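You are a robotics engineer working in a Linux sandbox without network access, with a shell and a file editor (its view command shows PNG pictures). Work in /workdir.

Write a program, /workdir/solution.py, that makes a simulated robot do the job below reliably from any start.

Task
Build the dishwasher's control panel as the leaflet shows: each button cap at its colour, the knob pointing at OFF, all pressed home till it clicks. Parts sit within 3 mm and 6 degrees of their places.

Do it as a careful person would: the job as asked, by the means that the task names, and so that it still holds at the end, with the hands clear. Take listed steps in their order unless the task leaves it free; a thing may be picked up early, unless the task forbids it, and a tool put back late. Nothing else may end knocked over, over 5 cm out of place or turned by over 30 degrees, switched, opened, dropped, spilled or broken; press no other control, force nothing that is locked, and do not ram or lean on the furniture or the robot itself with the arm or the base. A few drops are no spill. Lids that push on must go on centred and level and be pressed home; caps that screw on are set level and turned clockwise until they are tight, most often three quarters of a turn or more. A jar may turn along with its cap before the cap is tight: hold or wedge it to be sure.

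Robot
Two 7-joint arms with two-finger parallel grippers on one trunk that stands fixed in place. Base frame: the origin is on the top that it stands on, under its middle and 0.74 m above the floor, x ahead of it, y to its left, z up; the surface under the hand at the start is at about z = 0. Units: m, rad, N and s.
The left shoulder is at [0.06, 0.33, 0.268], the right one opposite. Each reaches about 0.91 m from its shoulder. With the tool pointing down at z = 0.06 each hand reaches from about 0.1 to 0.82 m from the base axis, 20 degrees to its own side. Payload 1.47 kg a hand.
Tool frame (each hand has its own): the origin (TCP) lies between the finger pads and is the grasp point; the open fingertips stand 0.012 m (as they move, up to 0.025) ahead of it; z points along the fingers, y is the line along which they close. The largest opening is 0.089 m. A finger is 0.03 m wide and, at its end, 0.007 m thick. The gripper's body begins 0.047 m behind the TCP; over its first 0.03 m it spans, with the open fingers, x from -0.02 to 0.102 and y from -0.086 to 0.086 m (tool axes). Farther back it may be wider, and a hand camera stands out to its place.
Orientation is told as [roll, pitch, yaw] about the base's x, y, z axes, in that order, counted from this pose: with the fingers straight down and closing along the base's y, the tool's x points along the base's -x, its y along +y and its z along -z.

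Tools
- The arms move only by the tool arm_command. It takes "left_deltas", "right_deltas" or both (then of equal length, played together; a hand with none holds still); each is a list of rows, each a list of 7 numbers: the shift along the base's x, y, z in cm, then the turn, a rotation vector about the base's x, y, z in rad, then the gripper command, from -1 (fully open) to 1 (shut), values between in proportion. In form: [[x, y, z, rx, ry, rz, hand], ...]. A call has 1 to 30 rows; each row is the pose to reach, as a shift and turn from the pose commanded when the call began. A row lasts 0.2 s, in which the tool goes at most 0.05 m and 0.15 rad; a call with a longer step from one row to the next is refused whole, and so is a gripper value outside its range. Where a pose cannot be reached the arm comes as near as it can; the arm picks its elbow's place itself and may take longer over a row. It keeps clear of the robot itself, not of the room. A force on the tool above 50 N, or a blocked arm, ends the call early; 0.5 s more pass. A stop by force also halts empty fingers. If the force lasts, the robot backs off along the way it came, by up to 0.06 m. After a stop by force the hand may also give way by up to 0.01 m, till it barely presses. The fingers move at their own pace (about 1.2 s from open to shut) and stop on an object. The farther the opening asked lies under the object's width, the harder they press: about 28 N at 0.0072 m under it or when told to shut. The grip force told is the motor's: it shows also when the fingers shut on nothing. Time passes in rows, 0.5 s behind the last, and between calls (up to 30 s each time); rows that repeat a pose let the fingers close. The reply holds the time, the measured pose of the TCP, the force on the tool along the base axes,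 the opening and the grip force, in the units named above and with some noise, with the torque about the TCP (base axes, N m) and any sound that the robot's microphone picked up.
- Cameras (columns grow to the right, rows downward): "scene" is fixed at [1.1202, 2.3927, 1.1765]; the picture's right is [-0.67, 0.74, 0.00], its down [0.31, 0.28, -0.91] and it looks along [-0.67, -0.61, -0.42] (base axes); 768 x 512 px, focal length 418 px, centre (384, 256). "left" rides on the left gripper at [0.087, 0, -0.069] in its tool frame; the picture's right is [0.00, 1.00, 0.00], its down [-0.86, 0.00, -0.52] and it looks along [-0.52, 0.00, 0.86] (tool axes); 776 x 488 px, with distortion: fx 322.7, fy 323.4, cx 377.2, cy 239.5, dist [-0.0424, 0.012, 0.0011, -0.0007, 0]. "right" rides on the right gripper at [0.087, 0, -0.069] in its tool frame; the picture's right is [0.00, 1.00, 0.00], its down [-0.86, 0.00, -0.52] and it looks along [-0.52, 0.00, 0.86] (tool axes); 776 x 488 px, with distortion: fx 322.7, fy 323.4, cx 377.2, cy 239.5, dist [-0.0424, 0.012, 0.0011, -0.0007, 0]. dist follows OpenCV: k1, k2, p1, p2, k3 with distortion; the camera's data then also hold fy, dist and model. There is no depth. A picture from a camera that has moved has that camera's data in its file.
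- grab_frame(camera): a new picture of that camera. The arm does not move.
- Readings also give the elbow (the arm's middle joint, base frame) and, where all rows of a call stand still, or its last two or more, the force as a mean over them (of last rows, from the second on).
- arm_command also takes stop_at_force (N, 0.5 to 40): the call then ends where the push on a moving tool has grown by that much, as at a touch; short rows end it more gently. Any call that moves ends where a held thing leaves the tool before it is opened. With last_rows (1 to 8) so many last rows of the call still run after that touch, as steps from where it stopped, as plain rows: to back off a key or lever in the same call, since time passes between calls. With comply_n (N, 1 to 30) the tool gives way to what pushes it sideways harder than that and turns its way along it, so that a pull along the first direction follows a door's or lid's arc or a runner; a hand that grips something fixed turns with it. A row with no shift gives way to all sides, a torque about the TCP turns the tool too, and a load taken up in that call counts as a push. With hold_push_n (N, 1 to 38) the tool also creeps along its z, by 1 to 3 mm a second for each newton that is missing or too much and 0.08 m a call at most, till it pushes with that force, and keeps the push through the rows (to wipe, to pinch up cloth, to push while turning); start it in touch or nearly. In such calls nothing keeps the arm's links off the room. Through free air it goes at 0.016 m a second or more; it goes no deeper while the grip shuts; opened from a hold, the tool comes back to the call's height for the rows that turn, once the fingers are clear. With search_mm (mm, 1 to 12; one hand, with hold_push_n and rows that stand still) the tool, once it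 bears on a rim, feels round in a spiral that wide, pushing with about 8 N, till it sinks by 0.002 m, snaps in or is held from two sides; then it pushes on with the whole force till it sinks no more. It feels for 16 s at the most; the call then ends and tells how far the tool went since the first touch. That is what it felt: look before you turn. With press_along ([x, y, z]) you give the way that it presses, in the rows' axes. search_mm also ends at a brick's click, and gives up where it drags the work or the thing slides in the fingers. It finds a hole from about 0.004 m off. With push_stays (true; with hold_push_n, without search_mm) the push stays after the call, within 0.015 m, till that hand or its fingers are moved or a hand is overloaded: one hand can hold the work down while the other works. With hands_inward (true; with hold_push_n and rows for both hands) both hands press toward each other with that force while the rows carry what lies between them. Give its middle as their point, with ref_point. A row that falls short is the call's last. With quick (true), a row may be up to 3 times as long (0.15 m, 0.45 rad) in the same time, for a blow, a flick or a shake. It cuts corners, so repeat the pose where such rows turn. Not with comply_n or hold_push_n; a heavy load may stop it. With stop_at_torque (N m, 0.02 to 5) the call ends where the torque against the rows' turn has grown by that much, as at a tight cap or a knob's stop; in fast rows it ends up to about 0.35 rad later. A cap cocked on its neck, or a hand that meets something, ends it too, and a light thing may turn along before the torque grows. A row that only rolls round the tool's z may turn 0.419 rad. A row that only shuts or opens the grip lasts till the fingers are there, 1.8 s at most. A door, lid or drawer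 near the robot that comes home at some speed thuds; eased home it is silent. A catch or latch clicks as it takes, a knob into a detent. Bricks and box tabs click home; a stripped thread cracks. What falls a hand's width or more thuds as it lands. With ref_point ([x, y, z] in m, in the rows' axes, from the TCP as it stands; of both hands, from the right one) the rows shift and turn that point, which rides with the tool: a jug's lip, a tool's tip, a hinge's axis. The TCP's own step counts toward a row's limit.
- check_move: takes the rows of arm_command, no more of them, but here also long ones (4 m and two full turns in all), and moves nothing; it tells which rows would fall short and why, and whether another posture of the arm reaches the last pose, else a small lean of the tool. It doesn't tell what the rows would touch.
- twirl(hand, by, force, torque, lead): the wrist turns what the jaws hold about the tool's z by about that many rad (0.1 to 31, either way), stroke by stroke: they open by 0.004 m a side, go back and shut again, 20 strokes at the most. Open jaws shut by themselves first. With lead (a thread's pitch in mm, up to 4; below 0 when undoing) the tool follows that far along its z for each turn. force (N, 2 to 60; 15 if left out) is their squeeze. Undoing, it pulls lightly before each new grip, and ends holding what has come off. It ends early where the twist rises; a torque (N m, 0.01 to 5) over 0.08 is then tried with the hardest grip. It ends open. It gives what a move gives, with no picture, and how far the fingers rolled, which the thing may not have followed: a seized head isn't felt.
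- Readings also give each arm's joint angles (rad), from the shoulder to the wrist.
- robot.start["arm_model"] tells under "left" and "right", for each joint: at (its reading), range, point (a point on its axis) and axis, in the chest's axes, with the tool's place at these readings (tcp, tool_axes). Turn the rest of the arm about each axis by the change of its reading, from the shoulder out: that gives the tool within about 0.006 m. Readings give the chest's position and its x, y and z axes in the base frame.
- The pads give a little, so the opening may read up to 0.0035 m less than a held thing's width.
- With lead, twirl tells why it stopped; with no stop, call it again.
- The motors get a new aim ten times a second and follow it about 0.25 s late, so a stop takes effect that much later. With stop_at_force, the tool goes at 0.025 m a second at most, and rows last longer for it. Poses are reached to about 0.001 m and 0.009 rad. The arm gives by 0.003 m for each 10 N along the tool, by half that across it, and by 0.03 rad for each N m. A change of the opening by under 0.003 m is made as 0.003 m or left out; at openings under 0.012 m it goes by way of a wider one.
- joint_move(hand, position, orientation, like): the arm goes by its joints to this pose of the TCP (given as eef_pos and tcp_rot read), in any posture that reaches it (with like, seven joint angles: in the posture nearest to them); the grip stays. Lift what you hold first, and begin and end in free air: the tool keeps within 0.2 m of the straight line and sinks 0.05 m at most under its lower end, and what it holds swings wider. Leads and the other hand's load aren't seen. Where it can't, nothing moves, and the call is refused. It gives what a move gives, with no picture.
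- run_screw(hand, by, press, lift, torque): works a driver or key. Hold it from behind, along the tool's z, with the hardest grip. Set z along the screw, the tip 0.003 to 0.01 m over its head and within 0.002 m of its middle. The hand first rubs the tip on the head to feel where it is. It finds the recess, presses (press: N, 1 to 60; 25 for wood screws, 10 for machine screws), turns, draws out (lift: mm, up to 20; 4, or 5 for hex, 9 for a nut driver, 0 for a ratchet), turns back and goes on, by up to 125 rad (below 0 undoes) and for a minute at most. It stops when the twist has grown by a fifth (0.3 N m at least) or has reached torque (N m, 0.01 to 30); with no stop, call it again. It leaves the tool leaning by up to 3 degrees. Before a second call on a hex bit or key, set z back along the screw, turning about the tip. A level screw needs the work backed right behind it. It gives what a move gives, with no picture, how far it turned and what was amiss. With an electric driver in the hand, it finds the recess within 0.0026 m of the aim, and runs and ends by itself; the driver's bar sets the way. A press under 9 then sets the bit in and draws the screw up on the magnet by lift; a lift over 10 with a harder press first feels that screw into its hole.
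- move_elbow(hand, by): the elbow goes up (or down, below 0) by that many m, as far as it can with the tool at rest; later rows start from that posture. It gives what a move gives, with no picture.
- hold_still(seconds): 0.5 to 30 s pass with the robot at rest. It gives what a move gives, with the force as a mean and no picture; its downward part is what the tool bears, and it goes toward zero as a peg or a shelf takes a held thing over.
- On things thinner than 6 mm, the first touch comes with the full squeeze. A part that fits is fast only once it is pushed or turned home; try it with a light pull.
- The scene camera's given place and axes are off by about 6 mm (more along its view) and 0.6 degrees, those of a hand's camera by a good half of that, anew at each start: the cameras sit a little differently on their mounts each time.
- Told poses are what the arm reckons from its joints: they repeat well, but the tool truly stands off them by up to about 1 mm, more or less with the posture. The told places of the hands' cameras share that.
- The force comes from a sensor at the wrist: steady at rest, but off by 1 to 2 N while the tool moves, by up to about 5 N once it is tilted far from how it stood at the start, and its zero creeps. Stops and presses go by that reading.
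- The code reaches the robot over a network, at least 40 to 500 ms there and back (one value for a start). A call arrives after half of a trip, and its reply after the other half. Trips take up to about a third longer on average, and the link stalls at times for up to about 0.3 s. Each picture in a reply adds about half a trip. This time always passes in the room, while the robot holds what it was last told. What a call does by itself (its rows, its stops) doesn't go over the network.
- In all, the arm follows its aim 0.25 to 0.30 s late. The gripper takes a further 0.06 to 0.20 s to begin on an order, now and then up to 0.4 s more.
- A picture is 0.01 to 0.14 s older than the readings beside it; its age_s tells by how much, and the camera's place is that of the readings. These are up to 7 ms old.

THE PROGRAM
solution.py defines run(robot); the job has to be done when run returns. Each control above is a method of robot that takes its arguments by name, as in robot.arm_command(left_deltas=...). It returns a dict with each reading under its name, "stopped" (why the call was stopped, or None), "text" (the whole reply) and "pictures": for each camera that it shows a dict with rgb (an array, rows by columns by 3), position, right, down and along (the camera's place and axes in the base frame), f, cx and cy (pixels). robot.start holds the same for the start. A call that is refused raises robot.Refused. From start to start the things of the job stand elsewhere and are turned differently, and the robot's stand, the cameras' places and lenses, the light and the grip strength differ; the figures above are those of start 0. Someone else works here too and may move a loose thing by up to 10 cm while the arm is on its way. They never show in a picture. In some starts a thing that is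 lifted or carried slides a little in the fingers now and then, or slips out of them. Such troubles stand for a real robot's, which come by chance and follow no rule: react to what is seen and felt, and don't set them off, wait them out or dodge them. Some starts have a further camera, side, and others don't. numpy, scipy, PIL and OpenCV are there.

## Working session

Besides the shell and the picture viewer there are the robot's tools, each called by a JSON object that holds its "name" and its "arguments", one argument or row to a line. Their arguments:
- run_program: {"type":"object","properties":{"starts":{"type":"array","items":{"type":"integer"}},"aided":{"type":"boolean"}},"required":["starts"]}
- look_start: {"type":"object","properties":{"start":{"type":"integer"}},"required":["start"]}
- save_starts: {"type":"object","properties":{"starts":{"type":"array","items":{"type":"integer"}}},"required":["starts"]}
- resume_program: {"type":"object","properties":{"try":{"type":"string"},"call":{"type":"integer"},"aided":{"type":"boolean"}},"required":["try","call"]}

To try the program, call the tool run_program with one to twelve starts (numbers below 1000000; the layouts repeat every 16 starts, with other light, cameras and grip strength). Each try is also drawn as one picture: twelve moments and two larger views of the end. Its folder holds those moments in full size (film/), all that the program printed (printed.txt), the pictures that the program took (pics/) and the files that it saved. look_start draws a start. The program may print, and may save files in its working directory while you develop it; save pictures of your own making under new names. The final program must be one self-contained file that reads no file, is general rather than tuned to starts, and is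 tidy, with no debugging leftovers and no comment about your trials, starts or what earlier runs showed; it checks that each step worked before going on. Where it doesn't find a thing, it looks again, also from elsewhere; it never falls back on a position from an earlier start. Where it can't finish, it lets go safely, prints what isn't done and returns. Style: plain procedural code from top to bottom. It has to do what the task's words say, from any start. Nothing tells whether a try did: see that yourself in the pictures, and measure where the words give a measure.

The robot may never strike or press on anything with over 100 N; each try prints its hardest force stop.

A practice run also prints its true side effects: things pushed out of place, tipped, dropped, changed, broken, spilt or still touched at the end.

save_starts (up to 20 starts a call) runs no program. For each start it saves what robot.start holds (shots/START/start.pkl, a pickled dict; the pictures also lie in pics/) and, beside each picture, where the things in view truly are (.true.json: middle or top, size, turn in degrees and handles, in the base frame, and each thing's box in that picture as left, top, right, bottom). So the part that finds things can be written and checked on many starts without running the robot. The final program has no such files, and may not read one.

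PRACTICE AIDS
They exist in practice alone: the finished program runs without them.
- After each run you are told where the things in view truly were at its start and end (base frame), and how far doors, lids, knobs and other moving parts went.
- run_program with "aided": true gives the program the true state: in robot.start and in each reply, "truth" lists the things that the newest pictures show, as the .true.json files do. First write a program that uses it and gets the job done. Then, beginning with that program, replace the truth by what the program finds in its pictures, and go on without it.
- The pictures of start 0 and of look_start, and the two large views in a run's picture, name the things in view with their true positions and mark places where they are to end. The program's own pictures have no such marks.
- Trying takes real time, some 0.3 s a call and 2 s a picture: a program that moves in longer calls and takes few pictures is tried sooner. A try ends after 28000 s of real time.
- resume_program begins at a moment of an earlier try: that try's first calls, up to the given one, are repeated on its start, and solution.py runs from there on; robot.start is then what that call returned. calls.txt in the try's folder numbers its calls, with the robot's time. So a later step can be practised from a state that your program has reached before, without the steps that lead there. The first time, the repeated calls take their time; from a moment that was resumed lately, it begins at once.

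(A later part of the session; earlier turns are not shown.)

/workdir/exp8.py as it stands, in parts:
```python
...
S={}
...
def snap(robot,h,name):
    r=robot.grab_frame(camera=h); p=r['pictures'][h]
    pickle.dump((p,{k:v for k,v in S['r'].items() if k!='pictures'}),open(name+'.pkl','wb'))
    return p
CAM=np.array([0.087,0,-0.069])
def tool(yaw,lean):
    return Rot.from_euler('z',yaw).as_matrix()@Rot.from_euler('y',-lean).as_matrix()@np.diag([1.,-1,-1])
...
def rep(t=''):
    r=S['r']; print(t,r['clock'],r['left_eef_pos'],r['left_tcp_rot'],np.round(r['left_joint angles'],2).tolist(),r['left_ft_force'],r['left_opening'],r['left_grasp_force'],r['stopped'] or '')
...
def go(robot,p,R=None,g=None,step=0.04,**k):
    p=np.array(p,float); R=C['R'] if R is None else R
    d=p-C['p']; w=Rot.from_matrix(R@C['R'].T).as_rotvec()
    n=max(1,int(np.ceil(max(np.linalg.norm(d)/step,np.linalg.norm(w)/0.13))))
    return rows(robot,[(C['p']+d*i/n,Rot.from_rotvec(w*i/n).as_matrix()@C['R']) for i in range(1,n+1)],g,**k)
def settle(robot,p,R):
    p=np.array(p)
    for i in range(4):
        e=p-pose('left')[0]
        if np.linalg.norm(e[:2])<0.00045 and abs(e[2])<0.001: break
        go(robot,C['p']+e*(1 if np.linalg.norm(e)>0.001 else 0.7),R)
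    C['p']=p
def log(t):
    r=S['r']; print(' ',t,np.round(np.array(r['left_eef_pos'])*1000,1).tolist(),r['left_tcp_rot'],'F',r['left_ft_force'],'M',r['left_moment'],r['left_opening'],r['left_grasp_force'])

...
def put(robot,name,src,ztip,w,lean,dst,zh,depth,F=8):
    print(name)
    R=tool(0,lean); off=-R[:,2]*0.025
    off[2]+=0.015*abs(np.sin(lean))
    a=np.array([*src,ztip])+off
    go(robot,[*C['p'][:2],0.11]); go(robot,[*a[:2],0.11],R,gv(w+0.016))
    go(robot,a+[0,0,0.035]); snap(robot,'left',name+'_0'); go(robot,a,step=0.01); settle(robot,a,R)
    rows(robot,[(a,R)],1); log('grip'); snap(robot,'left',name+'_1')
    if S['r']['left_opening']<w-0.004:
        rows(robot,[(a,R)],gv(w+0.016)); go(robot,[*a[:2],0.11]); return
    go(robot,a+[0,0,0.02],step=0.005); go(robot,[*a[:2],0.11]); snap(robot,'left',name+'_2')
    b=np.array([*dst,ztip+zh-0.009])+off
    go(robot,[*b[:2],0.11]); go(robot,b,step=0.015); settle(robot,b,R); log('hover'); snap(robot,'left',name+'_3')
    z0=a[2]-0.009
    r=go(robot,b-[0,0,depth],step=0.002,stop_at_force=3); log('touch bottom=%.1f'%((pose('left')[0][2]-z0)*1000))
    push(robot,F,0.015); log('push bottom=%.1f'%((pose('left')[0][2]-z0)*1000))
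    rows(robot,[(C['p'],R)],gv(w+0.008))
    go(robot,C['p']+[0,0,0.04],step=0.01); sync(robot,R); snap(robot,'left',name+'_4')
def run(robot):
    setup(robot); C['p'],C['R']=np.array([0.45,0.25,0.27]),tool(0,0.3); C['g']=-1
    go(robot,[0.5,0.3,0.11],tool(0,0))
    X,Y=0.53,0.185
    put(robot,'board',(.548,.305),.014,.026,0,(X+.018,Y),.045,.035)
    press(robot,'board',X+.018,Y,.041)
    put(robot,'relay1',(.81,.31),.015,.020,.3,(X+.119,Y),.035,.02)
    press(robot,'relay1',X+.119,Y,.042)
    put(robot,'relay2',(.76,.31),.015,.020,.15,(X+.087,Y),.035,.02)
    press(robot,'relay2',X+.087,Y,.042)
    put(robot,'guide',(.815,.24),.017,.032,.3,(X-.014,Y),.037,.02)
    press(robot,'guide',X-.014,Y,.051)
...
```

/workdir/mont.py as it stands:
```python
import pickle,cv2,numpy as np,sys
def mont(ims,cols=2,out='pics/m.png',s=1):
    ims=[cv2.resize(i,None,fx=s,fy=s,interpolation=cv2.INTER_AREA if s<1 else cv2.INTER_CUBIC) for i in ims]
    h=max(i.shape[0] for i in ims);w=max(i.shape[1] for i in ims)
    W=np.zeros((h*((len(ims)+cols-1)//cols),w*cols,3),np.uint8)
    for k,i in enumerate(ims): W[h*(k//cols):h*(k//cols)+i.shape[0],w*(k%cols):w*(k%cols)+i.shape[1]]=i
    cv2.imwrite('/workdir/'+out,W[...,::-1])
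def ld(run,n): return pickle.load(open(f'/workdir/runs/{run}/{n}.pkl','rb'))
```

```bash
cd /workdir
python3 -c "
from mont import *
R='008_start1'
mont([ld(R,n)[0]['rgb'] for n in ['all1','all2']]+[np.hstack([cv2.resize(ld(R,n+'_3')[0]['rgb'][215:410,305:435],None,fx=2,fy=2.5) for n in ns])[:,:776] for ns in (['relay1','guide','buzzer'],['stem1','shaft','front'],['red','yellow','knob'],['board','stem3','green'])])"
```

```text
(no output)
```

View /workdir/pics/m.png

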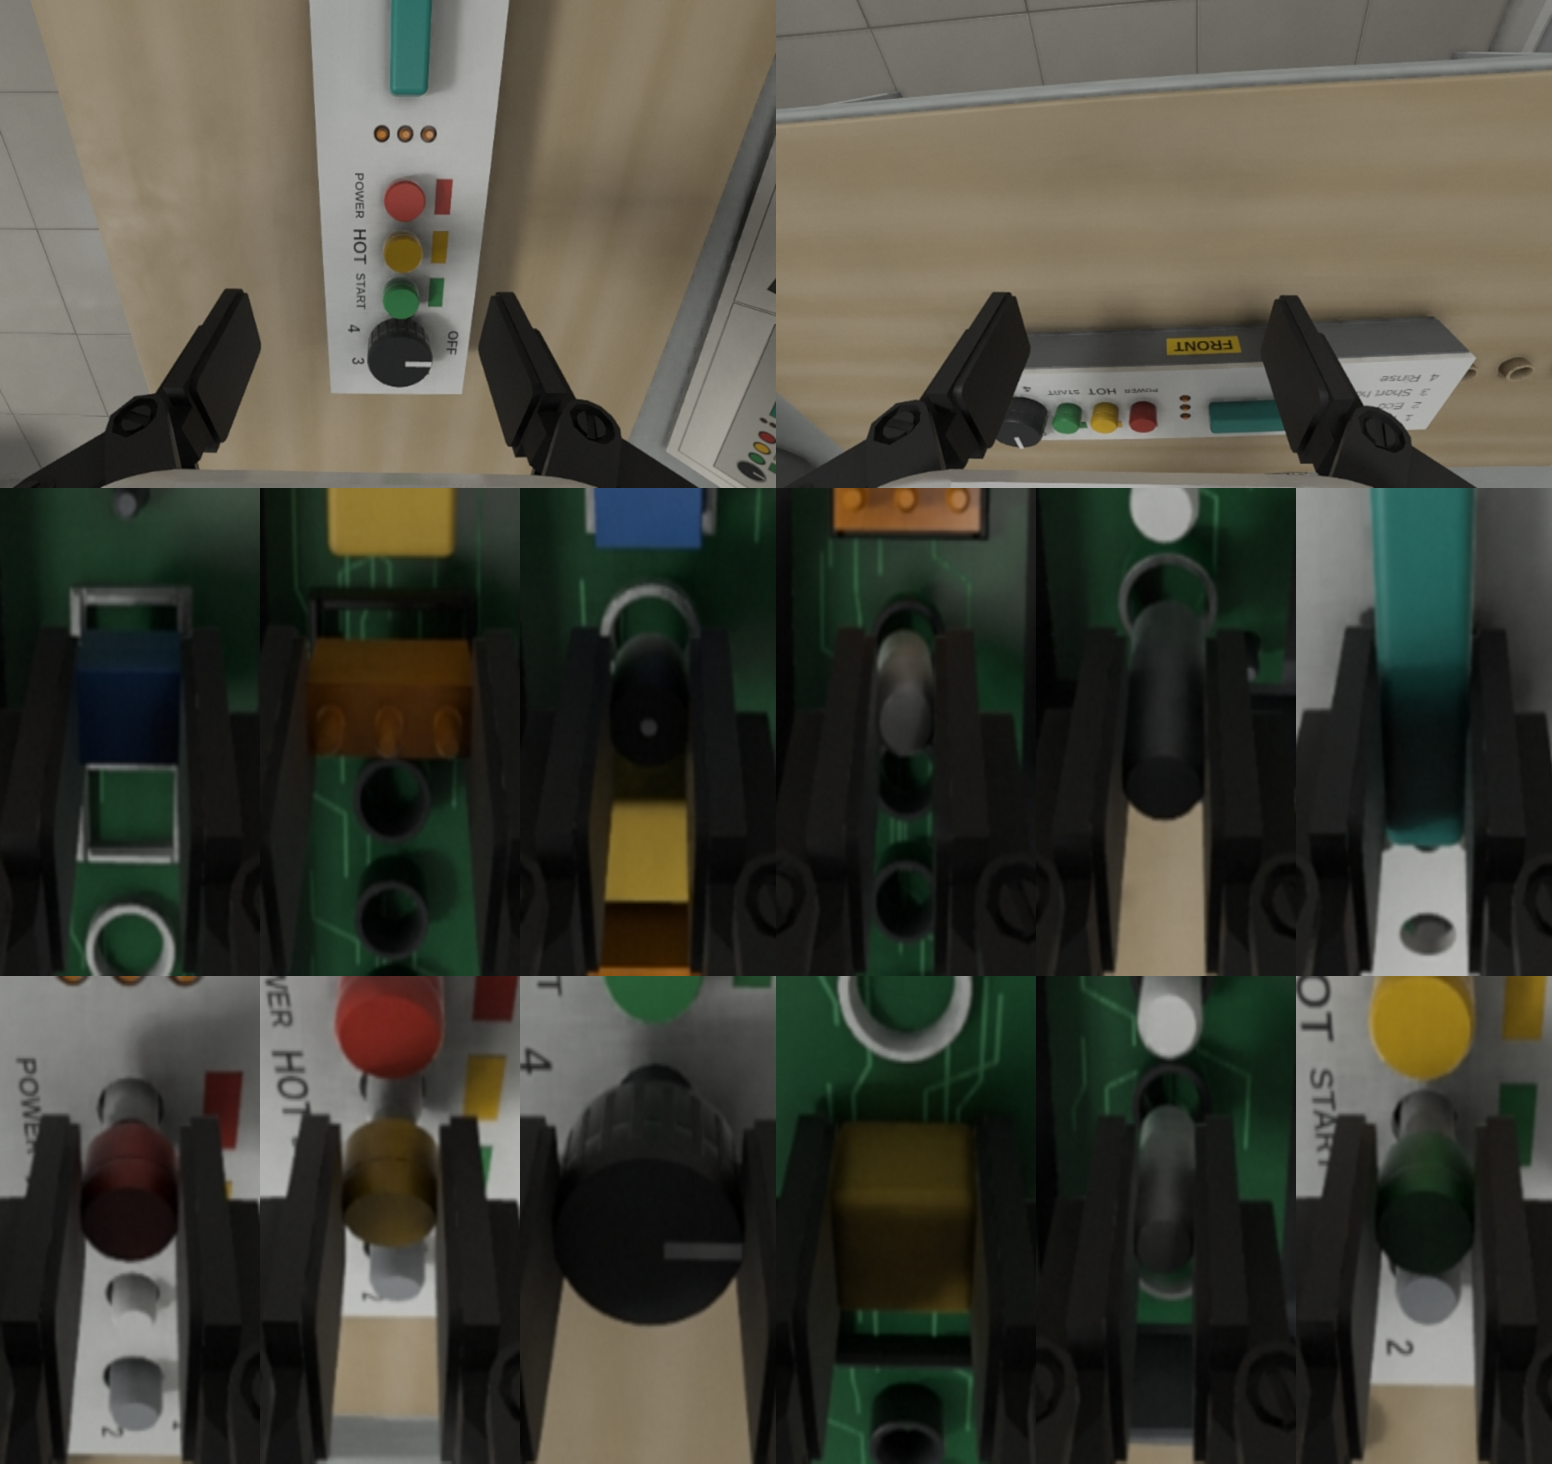

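```bash
cd /workdir; python3 - <<'E'
s=open('/workdir/exp8.py').read()
s=s.replace("S={}","S={}\nimport builtins\nLOG=open('log.txt','w',buffering=1)\ndef print(*a): builtins.print(*a,file=LOG)")
for n in ('board','guide','stem1','shaft'):
    import re
    s=re.sub(r"    press\(robot,'%s'.*\n"%n,'',s)
s=s.replace("    go(robot,[0.5,0.3,0.11],tool(0,0))\n","""    def look(n,c,yaw,lean):
        R=tool(yaw,lean); go(robot,np.array(c)-R@CAM,R); snap(robot,'left',n); rep(n)
    look('s0',(.36,.2,.36),0,.2); look('s1',(.5,.2,.36),0,.45); look('s2',(.7,.2,.34),0,.55)
    look('k0',(.55,.185,.24),0,.45); look('k1',(.53,.33,.23),1.4,0); look('k2',(.62,.185,.23),0,0); look('k3',(.53,.04,.23),-1.4,0)
    go(robot,[0.5,0.3,0.11],tool(0,0))
""")
s=s.replace("def log(t):\n    r=S['r']; print(' ',t,","def log(t):\n    r=S['r']; print(' ',t,r['clock'],")
s=s.replace("go(robot,a+[0,0,0.035]); snap(robot,'left',name+'_0'); go(robot,a,step=0.01); settle(robot,a,R)","snap(robot,'left',name+'_a'); go(robot,a+[0,0,0.035]); snap(robot,'left',name+'_0'); go(robot,a,step=0.005,stop_at_force=5); settle(robot,a,R)")
open('/workdir/solution.py','w').write(s); open('/workdir/exp9.py','w').write(s)
E
```

```text
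(no output)
```

{"name": "run_program", "arguments": {
  "starts": [0,3,4,5,6,7,8,9]
}}

```text
start 0: the program ran to its end; ended at 456 s after 384 calls; force stops 0; side effects: none; picture: runs/009_start0/film.png
truly, at the start (base frame, m): panel case middle [0.53, 0.185, 0.027], turned 180.0 degrees; circuit board middle [0.53, 0.305, 0.019], turned 180.0 degrees; light guide middle [0.815, 0.24, 0.023], turned 180.0 degrees; button stem middle [0.75, 0.16, 0.026], turned 180.0 degrees; button stem middle [0.795, 0.16, 0.026], turned 180.0 degrees; button stem middle [0.84, 0.16, 0.026], turned 180.0 degrees; dial shaft middle [0.305, 0.16, 0.027], turned 180.0 degrees; relay middle [0.76, 0.31, 0.018], turned 180.0 degrees; relay middle [0.81, 0.31, 0.018], turned 180.0 degrees; buzzer middle [0.76, 0.24, 0.017], turned 180.0 degrees; panel front middle [0.53, 0.055, 0.022], turned 180.0 degrees; red button cap middle [0.263, 0.31, 0.015], turned 180.0 degrees; yellow button cap middle [0.211, 0.31, 0.015], turned 180.0 degrees; green button cap middle [0.315, 0.31, 0.015], turned 180.0 degrees; programme knob middle [0.28, 0.235, 0.018], turned 180.0 degrees; control panel leaflet middle [0.557, -0.155, 0.133], turned -179.0 degrees
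truly, at the end (base frame, m): panel case middle [0.53, 0.186, 0.027], turned 180.0 degrees; light guide middle [0.516, 0.185, 0.037], turned 180.0 degrees; panel front middle [0.53, 0.186, 0.053], turned -180.0 degrees; red button cap middle [0.486, 0.185, 0.056], turned 180.0 degrees; yellow button cap middle [0.459, 0.185, 0.056], turned 179.0 degrees; green button cap middle [0.432, 0.185, 0.056], turned 180.0 degrees; programme knob middle [0.398, 0.185, 0.058], turned 180.0 degrees; control panel board middle [0.53, 0.18, 0.009], turned 180.0 degrees; control panel leaflet middle [0.557, -0.155, 0.133], turned -179.0 degrees; shaker cup middle [0.53, 0.08, -0.241], turned -180.0 degrees; baking soda refill middle [0.66, 0.1, -0.229], turned 180.0 degrees; grip band middle [0.4, 0.1, -0.256], turned 180.0 degrees

start 3: the program ran to its end; ended at 496 s after 393 calls; force stops 0; side effects: none; picture: runs/009_start3/film.png
truly, at the start (base frame, m): panel case middle [0.53, 0.185, 0.027], turned 180.0 degrees; circuit board middle [0.53, 0.305, 0.019], turned 180.0 degrees; button stem middle [0.75, 0.16, 0.026], turned 180.0 degrees; button stem middle [0.795, 0.16, 0.026], turned 180.0 degrees; button stem middle [0.84, 0.16, 0.026], turned 180.0 degrees; dial shaft middle [0.305, 0.16, 0.027], turned 180.0 degrees; relay middle [0.76, 0.31, 0.018], turned 180.0 degrees; relay middle [0.81, 0.31, 0.018], turned 180.0 degrees; panel front middle [0.53, 0.055, 0.022], turned 180.0 degrees; green button cap middle [0.315, 0.31, 0.015], turned 180.0 degrees; programme knob middle [0.28, 0.235, 0.018], turned 180.0 degrees; control panel leaflet middle [0.558, -0.168, 0.133], turned -175.0 degrees; control panel board middle [0.53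, 0.18, 0.009], turned 180.0 degrees
truly, at the end (base frame, m): panel case middle [0.53, 0.185, 0.027], turned 180.0 degrees; circuit board middle [0.531, 0.185, 0.031], turned 180.0 degrees; light guide middle [0.516, 0.186, 0.037], turned 180.0 degrees; button stem middle [0.433, 0.185, 0.04], turned -180.0 degrees; button stem middle [0.46, 0.185, 0.04], turned 180.0 degrees; button stem middle [0.487, 0.185, 0.04], turned 180.0 degrees; dial shaft middle [0.399, 0.185, 0.041], turned 180.0 degrees; relay middle [0.854, 0.309, 0.018], turned 175.0 degrees; relay middle [0.65, 0.185, 0.032], turned 179.0 degrees; buzzer middle [0.585, 0.185, 0.031], turned 179.0 degrees; panel front middle [0.531, 0.054, 0.022], turned -180.0 degrees; red button cap middle [0.487, 0.185, 0.055], turned 180.0 degrees; yellow button cap middle [0.46, 0.185, 0.055], turned 180.0 degrees; green button cap middle [0.432, 0.185, 0.055], turned 180.0 degrees; programme knob middle [0.398, 0.185, 0.057], turned 180.0 degrees; control panel board middle [0.53, 0.18, 0.009], turned 180.0 degrees

start 4: the program ran to its end; ended at 446 s after 383 calls; force stops 0; side effects: none; picture: runs/009_start4/film.png
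truly, at the start (base frame, m): panel case middle [0.53, 0.185, 0.027], turned 180.0 degrees; circuit board middle [0.53, 0.305, 0.019], turned 180.0 degrees; light guide middle [0.815, 0.24, 0.023], turned 180.0 degrees; button stem middle [0.75, 0.16, 0.026], turned 180.0 degrees; button stem middle [0.795, 0.16, 0.026], turned 180.0 degrees; button stem middle [0.84, 0.16, 0.026], turned 180.0 degrees; dial shaft middle [0.305, 0.16, 0.027], turned 180.0 degrees; relay middle [0.76, 0.31, 0.018], turned 180.0 degrees; relay middle [0.81, 0.31, 0.018], turned 180.0 degrees; buzzer middle [0.76, 0.24, 0.017], turned 180.0 degrees; panel front middle [0.53, 0.055, 0.022], turned 180.0 degrees; red button cap middle [0.263, 0.31, 0.015], turned 180.0 degrees; yellow button cap middle [0.211, 0.31, 0.015], turned 180.0 degrees; green button cap middle [0.315, 0.31, 0.015], turned 180.0 degrees; programme knob middle [0.28, 0.235, 0.018], turned 180.0 degrees; control panel leaflet middle [0.616, -0.165, 0.133], turned 173.0 degrees
truly, at the end (base frame, m): panel case middle [0.53, 0.185, 0.027], turned 180.0 degrees; circuit board middle [0.53, 0.185, 0.031], turned 180.0 degrees; light guide middle [0.517, 0.184, 0.037], turned 180.0 degrees; panel front middle [0.53, 0.185, 0.053], turned 180.0 degrees; red button cap middle [0.486, 0.185, 0.056], turned 180.0 degrees; yellow button cap middle [0.459, 0.185, 0.056], turned 180.0 degrees; green button cap middle [0.432, 0.185, 0.056], turned 179.0 degrees; programme knob middle [0.398, 0.185, 0.058], turned -173.0 degrees; control panel board middle [0.53, 0.18, 0.009], turned 180.0 degrees; control panel leaflet middle [0.616, -0.165, 0.133], turned 173.0 degrees

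start 5: the program ran to its end; ended at 456 s after 403 calls; force stops 0; side effects: none; picture: runs/009_start5/film.png
truly, at the start (base frame, m): panel case middle [0.53, 0.185, 0.027], turned 180.0 degrees; circuit board middle [0.53, 0.305, 0.019], turned 180.0 degrees; light guide middle [0.815, 0.24, 0.023], turned 180.0 degrees; button stem middle [0.75, 0.16, 0.026], turned 180.0 degrees; button stem middle [0.795, 0.16, 0.026], turned 180.0 degrees; button stem middle [0.84, 0.16, 0.026], turned 180.0 degrees; dial shaft middle [0.305, 0.16, 0.027], turned 180.0 degrees; relay middle [0.76, 0.31, 0.018], turned 180.0 degrees; relay middle [0.81, 0.31, 0.018], turned 180.0 degrees; buzzer middle [0.76, 0.24, 0.017], turned 180.0 degrees; panel front middle [0.53, 0.055, 0.022], turned 180.0 degrees; red button cap middle [0.263, 0.31, 0.015], turned 180.0 degrees; yellow button cap middle [0.211, 0.31, 0.015], turned 180.0 degrees; green button cap middle [0.315, 0.31, 0.015], turned 180.0 degrees; programme knob middle [0.28, 0.235, 0.018], turned 180.0 degrees; control panel leaflet middle [0.572, -0.149, 0.133], turned 177.0 degrees
truly, at the end (base frame, m): panel case middle [0.53, 0.185, 0.027], turned -180.0 degrees; light guide middle [0.516, 0.185, 0.037], turned -180.0 degrees; panel front middle [0.53, 0.185, 0.053], turned -180.0 degrees; red button cap middle [0.486, 0.185, 0.056], turned 180.0 degrees; yellow button cap middle [0.459, 0.185, 0.056], turned 180.0 degrees; green button cap middle [0.432, 0.185, 0.056], turned 180.0 degrees; programme knob middle [0.398, 0.185, 0.058], turned -180.0 degrees; control panel board middle [0.53, 0.18, 0.009], turned 180.0 degrees; control panel leaflet middle [0.572, -0.149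, 0.133], turned 177.0 degrees

start 6: the program ran to its end; ended at 544 s after 414 calls; force stops 0; side effects: none; picture: runs/009_start6/film.png
truly, at the start (base frame, m): panel case middle [0.53, 0.185, 0.027], turned -180.0 degrees; circuit board middle [0.53, 0.305, 0.019], turned -180.0 degrees; light guide middle [0.815, 0.24, 0.023], turned -180.0 degrees; button stem middle [0.75, 0.16, 0.026], turned -180.0 degrees; button stem middle [0.795, 0.16, 0.026], turned -180.0 degrees; button stem middle [0.84, 0.16, 0.026], turned -180.0 degrees; dial shaft middle [0.305, 0.16, 0.027], turned -180.0 degrees; relay middle [0.76, 0.31, 0.018], turned -180.0 degrees; relay middle [0.81, 0.31, 0.018], turned -180.0 degrees; buzzer middle [0.76, 0.24, 0.017], turned -180.0 degrees; panel front middle [0.53, 0.055, 0.022], turned -180.0 degrees; red button cap middle [0.263, 0.31, 0.015], turned -180.0 degrees; yellow button cap middle [0.211, 0.31, 0.015], turned -180.0 degrees; green button cap middle [0.315, 0.31, 0.015], turned -180.0 degrees; programme knob middle [0.28, 0.235, 0.018], turned -180.0 degrees; control panel leaflet middle [0.651, -0.155, 0.133], turned 173.0 degrees
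truly, at the end (base frame, m): panel case middle [0.53, 0.185, 0.027], turned -180.0 degrees; circuit board middle [0.53, 0.185, 0.031], turned 180.0 degrees; light guide middle [0.515, 0.185, 0.037], turned -180.0 degrees; panel front middle [0.53, 0.185, 0.053], turned -180.0 degrees; red button cap middle [0.486, 0.185, 0.056], turned 179.0 degrees; yellow button cap middle [0.459, 0.185, 0.056], turned 179.0 degrees; green button cap middle [0.432, 0.185, 0.056], turned 180.0 degrees; programme knob middle [0.398, 0.184, 0.058], turned 179.0 degrees; control panel board middle [0.53, 0.18, 0.009], turned -180.0 degrees; control panel leaflet middle [0.651, -0.155, 0.133], turned 173.0 degrees

start 7: the program ran to its end; ended at 565 s after 392 calls; force stops 0; side effects: none; picture: runs/009_start7/film.png
truly, at the start (base frame, m): panel case middle [0.53, 0.185, 0.027], turned 180.0 degrees; circuit board middle [0.53, 0.305, 0.019], turned 180.0 degrees; light guide middle [0.815, 0.24, 0.023], turned 180.0 degrees; button stem middle [0.75, 0.16, 0.026], turned 180.0 degrees; button stem middle [0.795, 0.16, 0.026], turned 180.0 degrees; button stem middle [0.84, 0.16, 0.026], turned 180.0 degrees; dial shaft middle [0.305, 0.16, 0.027], turned 180.0 degrees; relay middle [0.76, 0.31, 0.018], turned 180.0 degrees; relay middle [0.81, 0.31, 0.018], turned 180.0 degrees; panel front middle [0.53, 0.055, 0.022], turned 180.0 degrees; red button cap middle [0.263, 0.31, 0.015], turned 180.0 degrees; yellow button cap middle [0.211, 0.31, 0.015], turned 180.0 degrees; green button cap middle [0.315, 0.31, 0.015], turned 180.0 degrees; programme knob middle [0.28, 0.235, 0.018], turned 180.0 degrees; control panel leaflet middle [0.566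, -0.167, 0.133], turned 175.0 degrees; control panel board middle [0.53, 0.18, 0.009], turned 180.0 degrees
truly, at the end (base frame, m): panel case middle [0.531, 0.185, 0.027], turned -180.0 degrees; circuit board middle [0.573, 0.262, 0.019], turned -177.0 degrees; light guide middle [0.514, 0.185, 0.03], turned -180.0 degrees; panel front middle [0.531, 0.185, 0.053], turned -180.0 degrees; red button cap middle [0.487, 0.185, 0.056], turned -180.0 degrees; yellow button cap middle [0.46, 0.185, 0.056], turned 180.0 degrees; green button cap middle [0.433, 0.185, 0.056], turned 180.0 degrees; programme knob middle [0.399, 0.185, 0.058], turned 180.0 degrees; control panel board middle [0.53, 0.18, 0.009], turned 180.0 degrees; control panel leaflet middle [0.566, -0.167, 0.133], turned 175.0 degrees

start 8: the program ran to its end; ended at 581 s after 394 calls; force stops 0; side effects: none; picture: runs/009_start8/film.png
truly, at the start (base frame, m): panel case middle [0.53, 0.185, 0.027], turned 180.0 degrees; circuit board middle [0.53, 0.305, 0.019], turned 180.0 degrees; light guide middle [0.815, 0.24, 0.023], turned 180.0 degrees; button stem middle [0.75, 0.16, 0.026], turned 180.0 degrees; button stem middle [0.795, 0.16, 0.026], turned 180.0 degrees; button stem middle [0.84, 0.16, 0.026], turned 180.0 degrees; dial shaft middle [0.305, 0.16, 0.027], turned 180.0 degrees; relay middle [0.76, 0.31, 0.018], turned 180.0 degrees; relay middle [0.81, 0.31, 0.018], turned 180.0 degrees; buzzer middle [0.76, 0.24, 0.017], turned 180.0 degrees; panel front middle [0.53, 0.055, 0.022], turned 180.0 degrees; red button cap middle [0.263, 0.31, 0.015], turned 180.0 degrees; green button cap middle [0.315, 0.31, 0.015], turned 180.0 degrees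; programme knob middle [0.28, 0.235, 0.018], turned 180.0 degrees; control panel leaflet middle [0.587, -0.163, 0.133], turned -179.0 degrees; control panel board middle [0.53, 0.18, 0.009], turned 180.0 degrees
truly, at the end (base frame, m): panel case middle [0.53, 0.185, 0.027], turned 180.0 degrees; light guide middle [0.515, 0.185, 0.037], turned 180.0 degrees; dial shaft middle [0.397, 0.185, 0.041], turned 180.0 degrees; panel front middle [0.53, 0.185, 0.053], turned 180.0 degrees; red button cap middle [0.486, 0.185, 0.056], turned 180.0 degrees; yellow button cap middle [0.459, 0.185, 0.056], turned -180.0 degrees; green button cap middle [0.432, 0.185, 0.056], turned 180.0 degrees; programme knob middle [0.21, 0.219, 0.018], turned -175.0 degrees; control panel board middle [0.53, 0.18, 0.009], turned 180.0 degrees; control panel leaflet middle [0.587, -0.163, 0.133], turned -179.0 degrees; shaker cup middle [0.53, 0.08, -0.241], turned -180.0 degrees; baking soda refill middle [0.66, 0.1, -0.229], turned 180.0 degrees; grip band middle [0.4, 0.1, -0.256], turned 180.0 degrees

start 9: the program ran to its end; ended at 505 s after 396 calls; force stops 0; side effects: none; picture: runs/009_start9/film.png
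truly, at the start (base frame, m): panel case middle [0.53, 0.185, 0.027], turned 180.0 degrees; circuit board middle [0.53, 0.305, 0.019], turned 180.0 degrees; button stem middle [0.75, 0.16, 0.026], turned 180.0 degrees; button stem middle [0.795, 0.16, 0.026], turned 180.0 degrees; button stem middle [0.84, 0.16, 0.026], turned 180.0 degrees; dial shaft middle [0.305, 0.16, 0.027], turned 180.0 degrees; relay middle [0.76, 0.31, 0.018], turned 180.0 degrees; relay middle [0.81, 0.31, 0.018], turned 180.0 degrees; panel front middle [0.53, 0.055, 0.022], turned 180.0 degrees; green button cap middle [0.315, 0.31, 0.015], turned 180.0 degrees; programme knob middle [0.28, 0.235, 0.018], turned 180.0 degrees; control panel leaflet middle [0.576, -0.159, 0.133], turned -172.0 degrees; control panel board middle [0.53, 0.18, 0.009], turned 180.0 degrees
truly, at the end (base frame, m): panel case middle [0.529, 0.185, 0.027], turned 180.0 degrees; circuit board middle [0.528, 0.185, 0.031], turned -180.0 degrees; button stem middle [0.49, 0.186, 0.041], turned -175.0 degrees; buzzer middle [0.547, 0.161, 0.031], turned -4.0 degrees; panel front middle [0.54, 0.189, 0.059], turned -179.0 degrees; red button cap middle [0.508, 0.188, 0.062], turned -178.0 degrees; yellow button cap middle [0.471, 0.187, 0.062], turned 169.0 degrees; green button cap middle [0.442, 0.187, 0.062], turned 180.0 degrees; programme knob middle [0.402, 0.185, 0.067], turned -179.0 degrees; control panel board middle [0.53, 0.18, 0.009], turned -180.0 degrees; control panel leaflet middle [0.576, -0.159, 0.133], turned -172.0 degrees; shaker cup middle [0.53, 0.08, -0.241], turned -180.0 degrees; baking soda refill middle [0.66, 0.1, -0.229], turned 180.0 degrees; grip band middle [0.4, 0.1, -0.256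], turned 180.0 degrees
```

```bash
cd /workdir
for s in 3 4 9; do echo "== $s"; tail -n +17 runs/009_start$s/log.txt | python3 -c "
import sys,re
out=''
for l in sys.stdin:
    l=l.rstrip()
    if not l.startswith(' '): out+='\n'+l+':'; continue
    w=l.split()
    if w[0]=='>': out+=' '+l.strip()[2:150]
    elif w[0] in('grip','hover'): out+=' %s %s/%s'%(w[0],w[-2],w[-1])
    elif w[0]=='touch': out+=' '+w[1]+' '+w[-2]
    elif 'top=' in l: out+=' '+w[0]+w[1][3:]
print(out)"; done; grep -h '>' runs/009_start{0,5,6,7,8}/log.txt | sort | uniq -c | cut -c1-200
```

```text
== 3

board: grip 0.026/28.0 hover 0.026/27.5 bottom=26.3 0.026
relay1: grip 0.02/27.7 hover 0.02/27.9 bottom=23.9 0.02 relay1=41.6 F15=41.5 ['heard: snap'] F28=40.6
relay2: grip 0.0/22.3 relay2=34.4 F15=26.2 F28=26.1 F40=26.2
guide: grip 0.0319/28.4 hover 0.0319/28.1 bottom=23.4 0.0319
buzzer: grip 0.0161/27.6 hover 0.0161/27.9 bottom=24.4 0.0161 buzzer=39.5 F15=39.5 ['heard: snap'] F28=38.4
stem1: grip 0.0121/28.2 hover 0.0121/28.0 bottom=23.1 0.0121
stem2: grip 0.0121/27.9 hover 0.0121/28.1 bottom=23.4 0.0121
stem3: grip 0.0121/27.9 hover 0.0121/28.6 bottom=22.6 0.0121
shaft: grip 0.0161/27.9 hover 0.0161/27.9 bottom=23.4 0.0161
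front: grip 0.0161/27.7 ['stopped in row 2 (left hand): the held thing left the tool; the commanded pose is now the measured one'] hover 0.0/22.7 bottom=33.2 0.0 front=59.1 F15=40.1 F28=40.1 F40=40.3
red: grip 0.0196/27.6 hover 0.0196/28.2 bottom=48.4 0.0196 red=60.1 F15=60.0 F28=59.9 F40=59.9
yellow: grip 0.0196/27.6 hover 0.0196/28.5 bottom=47.7 0.0196 yellow=60.1 F15=59.9 F28=59.8 F40=59.7
green: grip 0.0196/27.7 hover 0.0196/28.0 bottom=47.9 0.0196 green=60.2 F15=60.0 F28=59.6 F40=59.6
knob: grip 0.0361/28.2 hover 0.0361/27.6 bottom=48.3 0.0361 knob=64.9 F15=65.2 F28=65.2 F40=64.9
== 4

board: grip 0.026/28.4 hover 0.026/28.2 bottom=20.8 0.026
relay1: grip 0.02/28.0 hover 0.02/27.9 bottom=25.3 0.02 relay1=41.7 F15=41.7 ['heard: snap'] F28=40.5
relay2: grip 0.02/27.7 hover 0.02/28.1 bottom=24.7 0.02 relay2=41.7 F15=41.7 ['heard: snap'] F28=40.6
guide: grip 0.0321/28.1 hover 0.0321/27.5 bottom=22.6 0.0321
buzzer: grip 0.016/27.9 hover 0.016/27.9 bottom=24.7 0.016 buzzer=39.7 ['heard: snap'] F15=38.5
stem1: grip 0.012/28.3 hover 0.012/27.8 bottom=23.6 0.012
stem2: grip 0.012/27.7 hover 0.012/27.9 bottom=22.8 0.012
stem3: grip 0.012/27.9 hover 0.012/27.5 bottom=22.8 0.012
shaft: grip 0.016/27.5 hover 0.016/28.1 bottom=22.9 0.016
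front: grip 0.016/28.1 hover 0.016/27.8 bottom=41.4 0.016 front=65.8 F15=65.9 ['heard: snap'] F28=64.3
red: grip 0.0196/28.0 hover 0.0196/28.1 bottom=50.5 0.0196 red=62.4 ['heard: snap'] F15=61.1
yellow: grip 0.0196/27.5 hover 0.0196/28.1 bottom=50.6 0.0196 yellow=62.4 ['heard: snap'] F15=61.1
green: grip 0.0196/27.7 hover 0.0196/27.9 bottom=51.0 0.0196 green=62.3 F15=62.3 ['heard: snap'] F28=61.2
knob: grip 0.036/27.9 hover 0.0356/28.0 bottom=49.1 0.0356 knob=67.3 F15=67.2 ['heard: snap'] F28=66.2
== 9

board: grip 0.0261/27.8 hover 0.0261/28.0 bottom=31.3 0.0261
relay1: grip 0.02/28.2 hover 0.02/27.8 bottom=27.0 0.02 relay1=41.7 F15=41.8 ['heard: snap'] F28=40.6
relay2: grip 0.02/27.9 hover 0.02/27.5 bottom=26.9 0.02 relay2=44.3 F15=44.3 F28=44.4 F40=44.2
guide: grip 0.0319/27.8 hover 0.0319/27.8 bottom=29.1 0.0319
buzzer: grip 0.0159/28.0 hover 0.0159/28.0 bottom=27.0 0.0159 buzzer=42.6 F15=42.3 F28=42.3 F40=42.1
stem1: grip 0.0119/28.3 hover 0.0119/28.0 bottom=28.5 0.0119
stem2: grip 0.0119/28.0 hover 0.0119/27.8 bottom=32.7 0.0119
stem3: grip 0.0119/28.1 hover 0.0119/28.1 bottom=35.3 0.0119
shaft: grip 0.0159/28.1 hover 0.0159/28.0 bottom=23.2 0.0159
front: grip 0.0159/27.5 hover 0.0159/28.1 bottom=50.2 0.0159 front=71.3 F15=71.3 F28=71.2 F40=71.3
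red: grip 0.0197/27.9 hover 0.0197/27.3 bottom=58.1 0.0197 red=69.5 F15=69.4 F28=69.3 F40=69.3
yellow: grip 0.0197/28.2 hover 0.0191/27.5 bottom=60.5 0.0191 yellow=70.6 F15=70.5 F28=70.5 F40=70.4
green: grip 0.0197/27.7 hover 0.0197/27.5 bottom=61.7 0.0197 ['heard: snap'] green=72.0 F15=72.2 F28=72.3 F40=66.0
knob: grip 0.036/27.4 hover 0.036/27.6 bottom=60.2 0.036 knob=76.9 F15=76.9 F28=76.0 F40=73.9
     35    > ['heard: snap']
```

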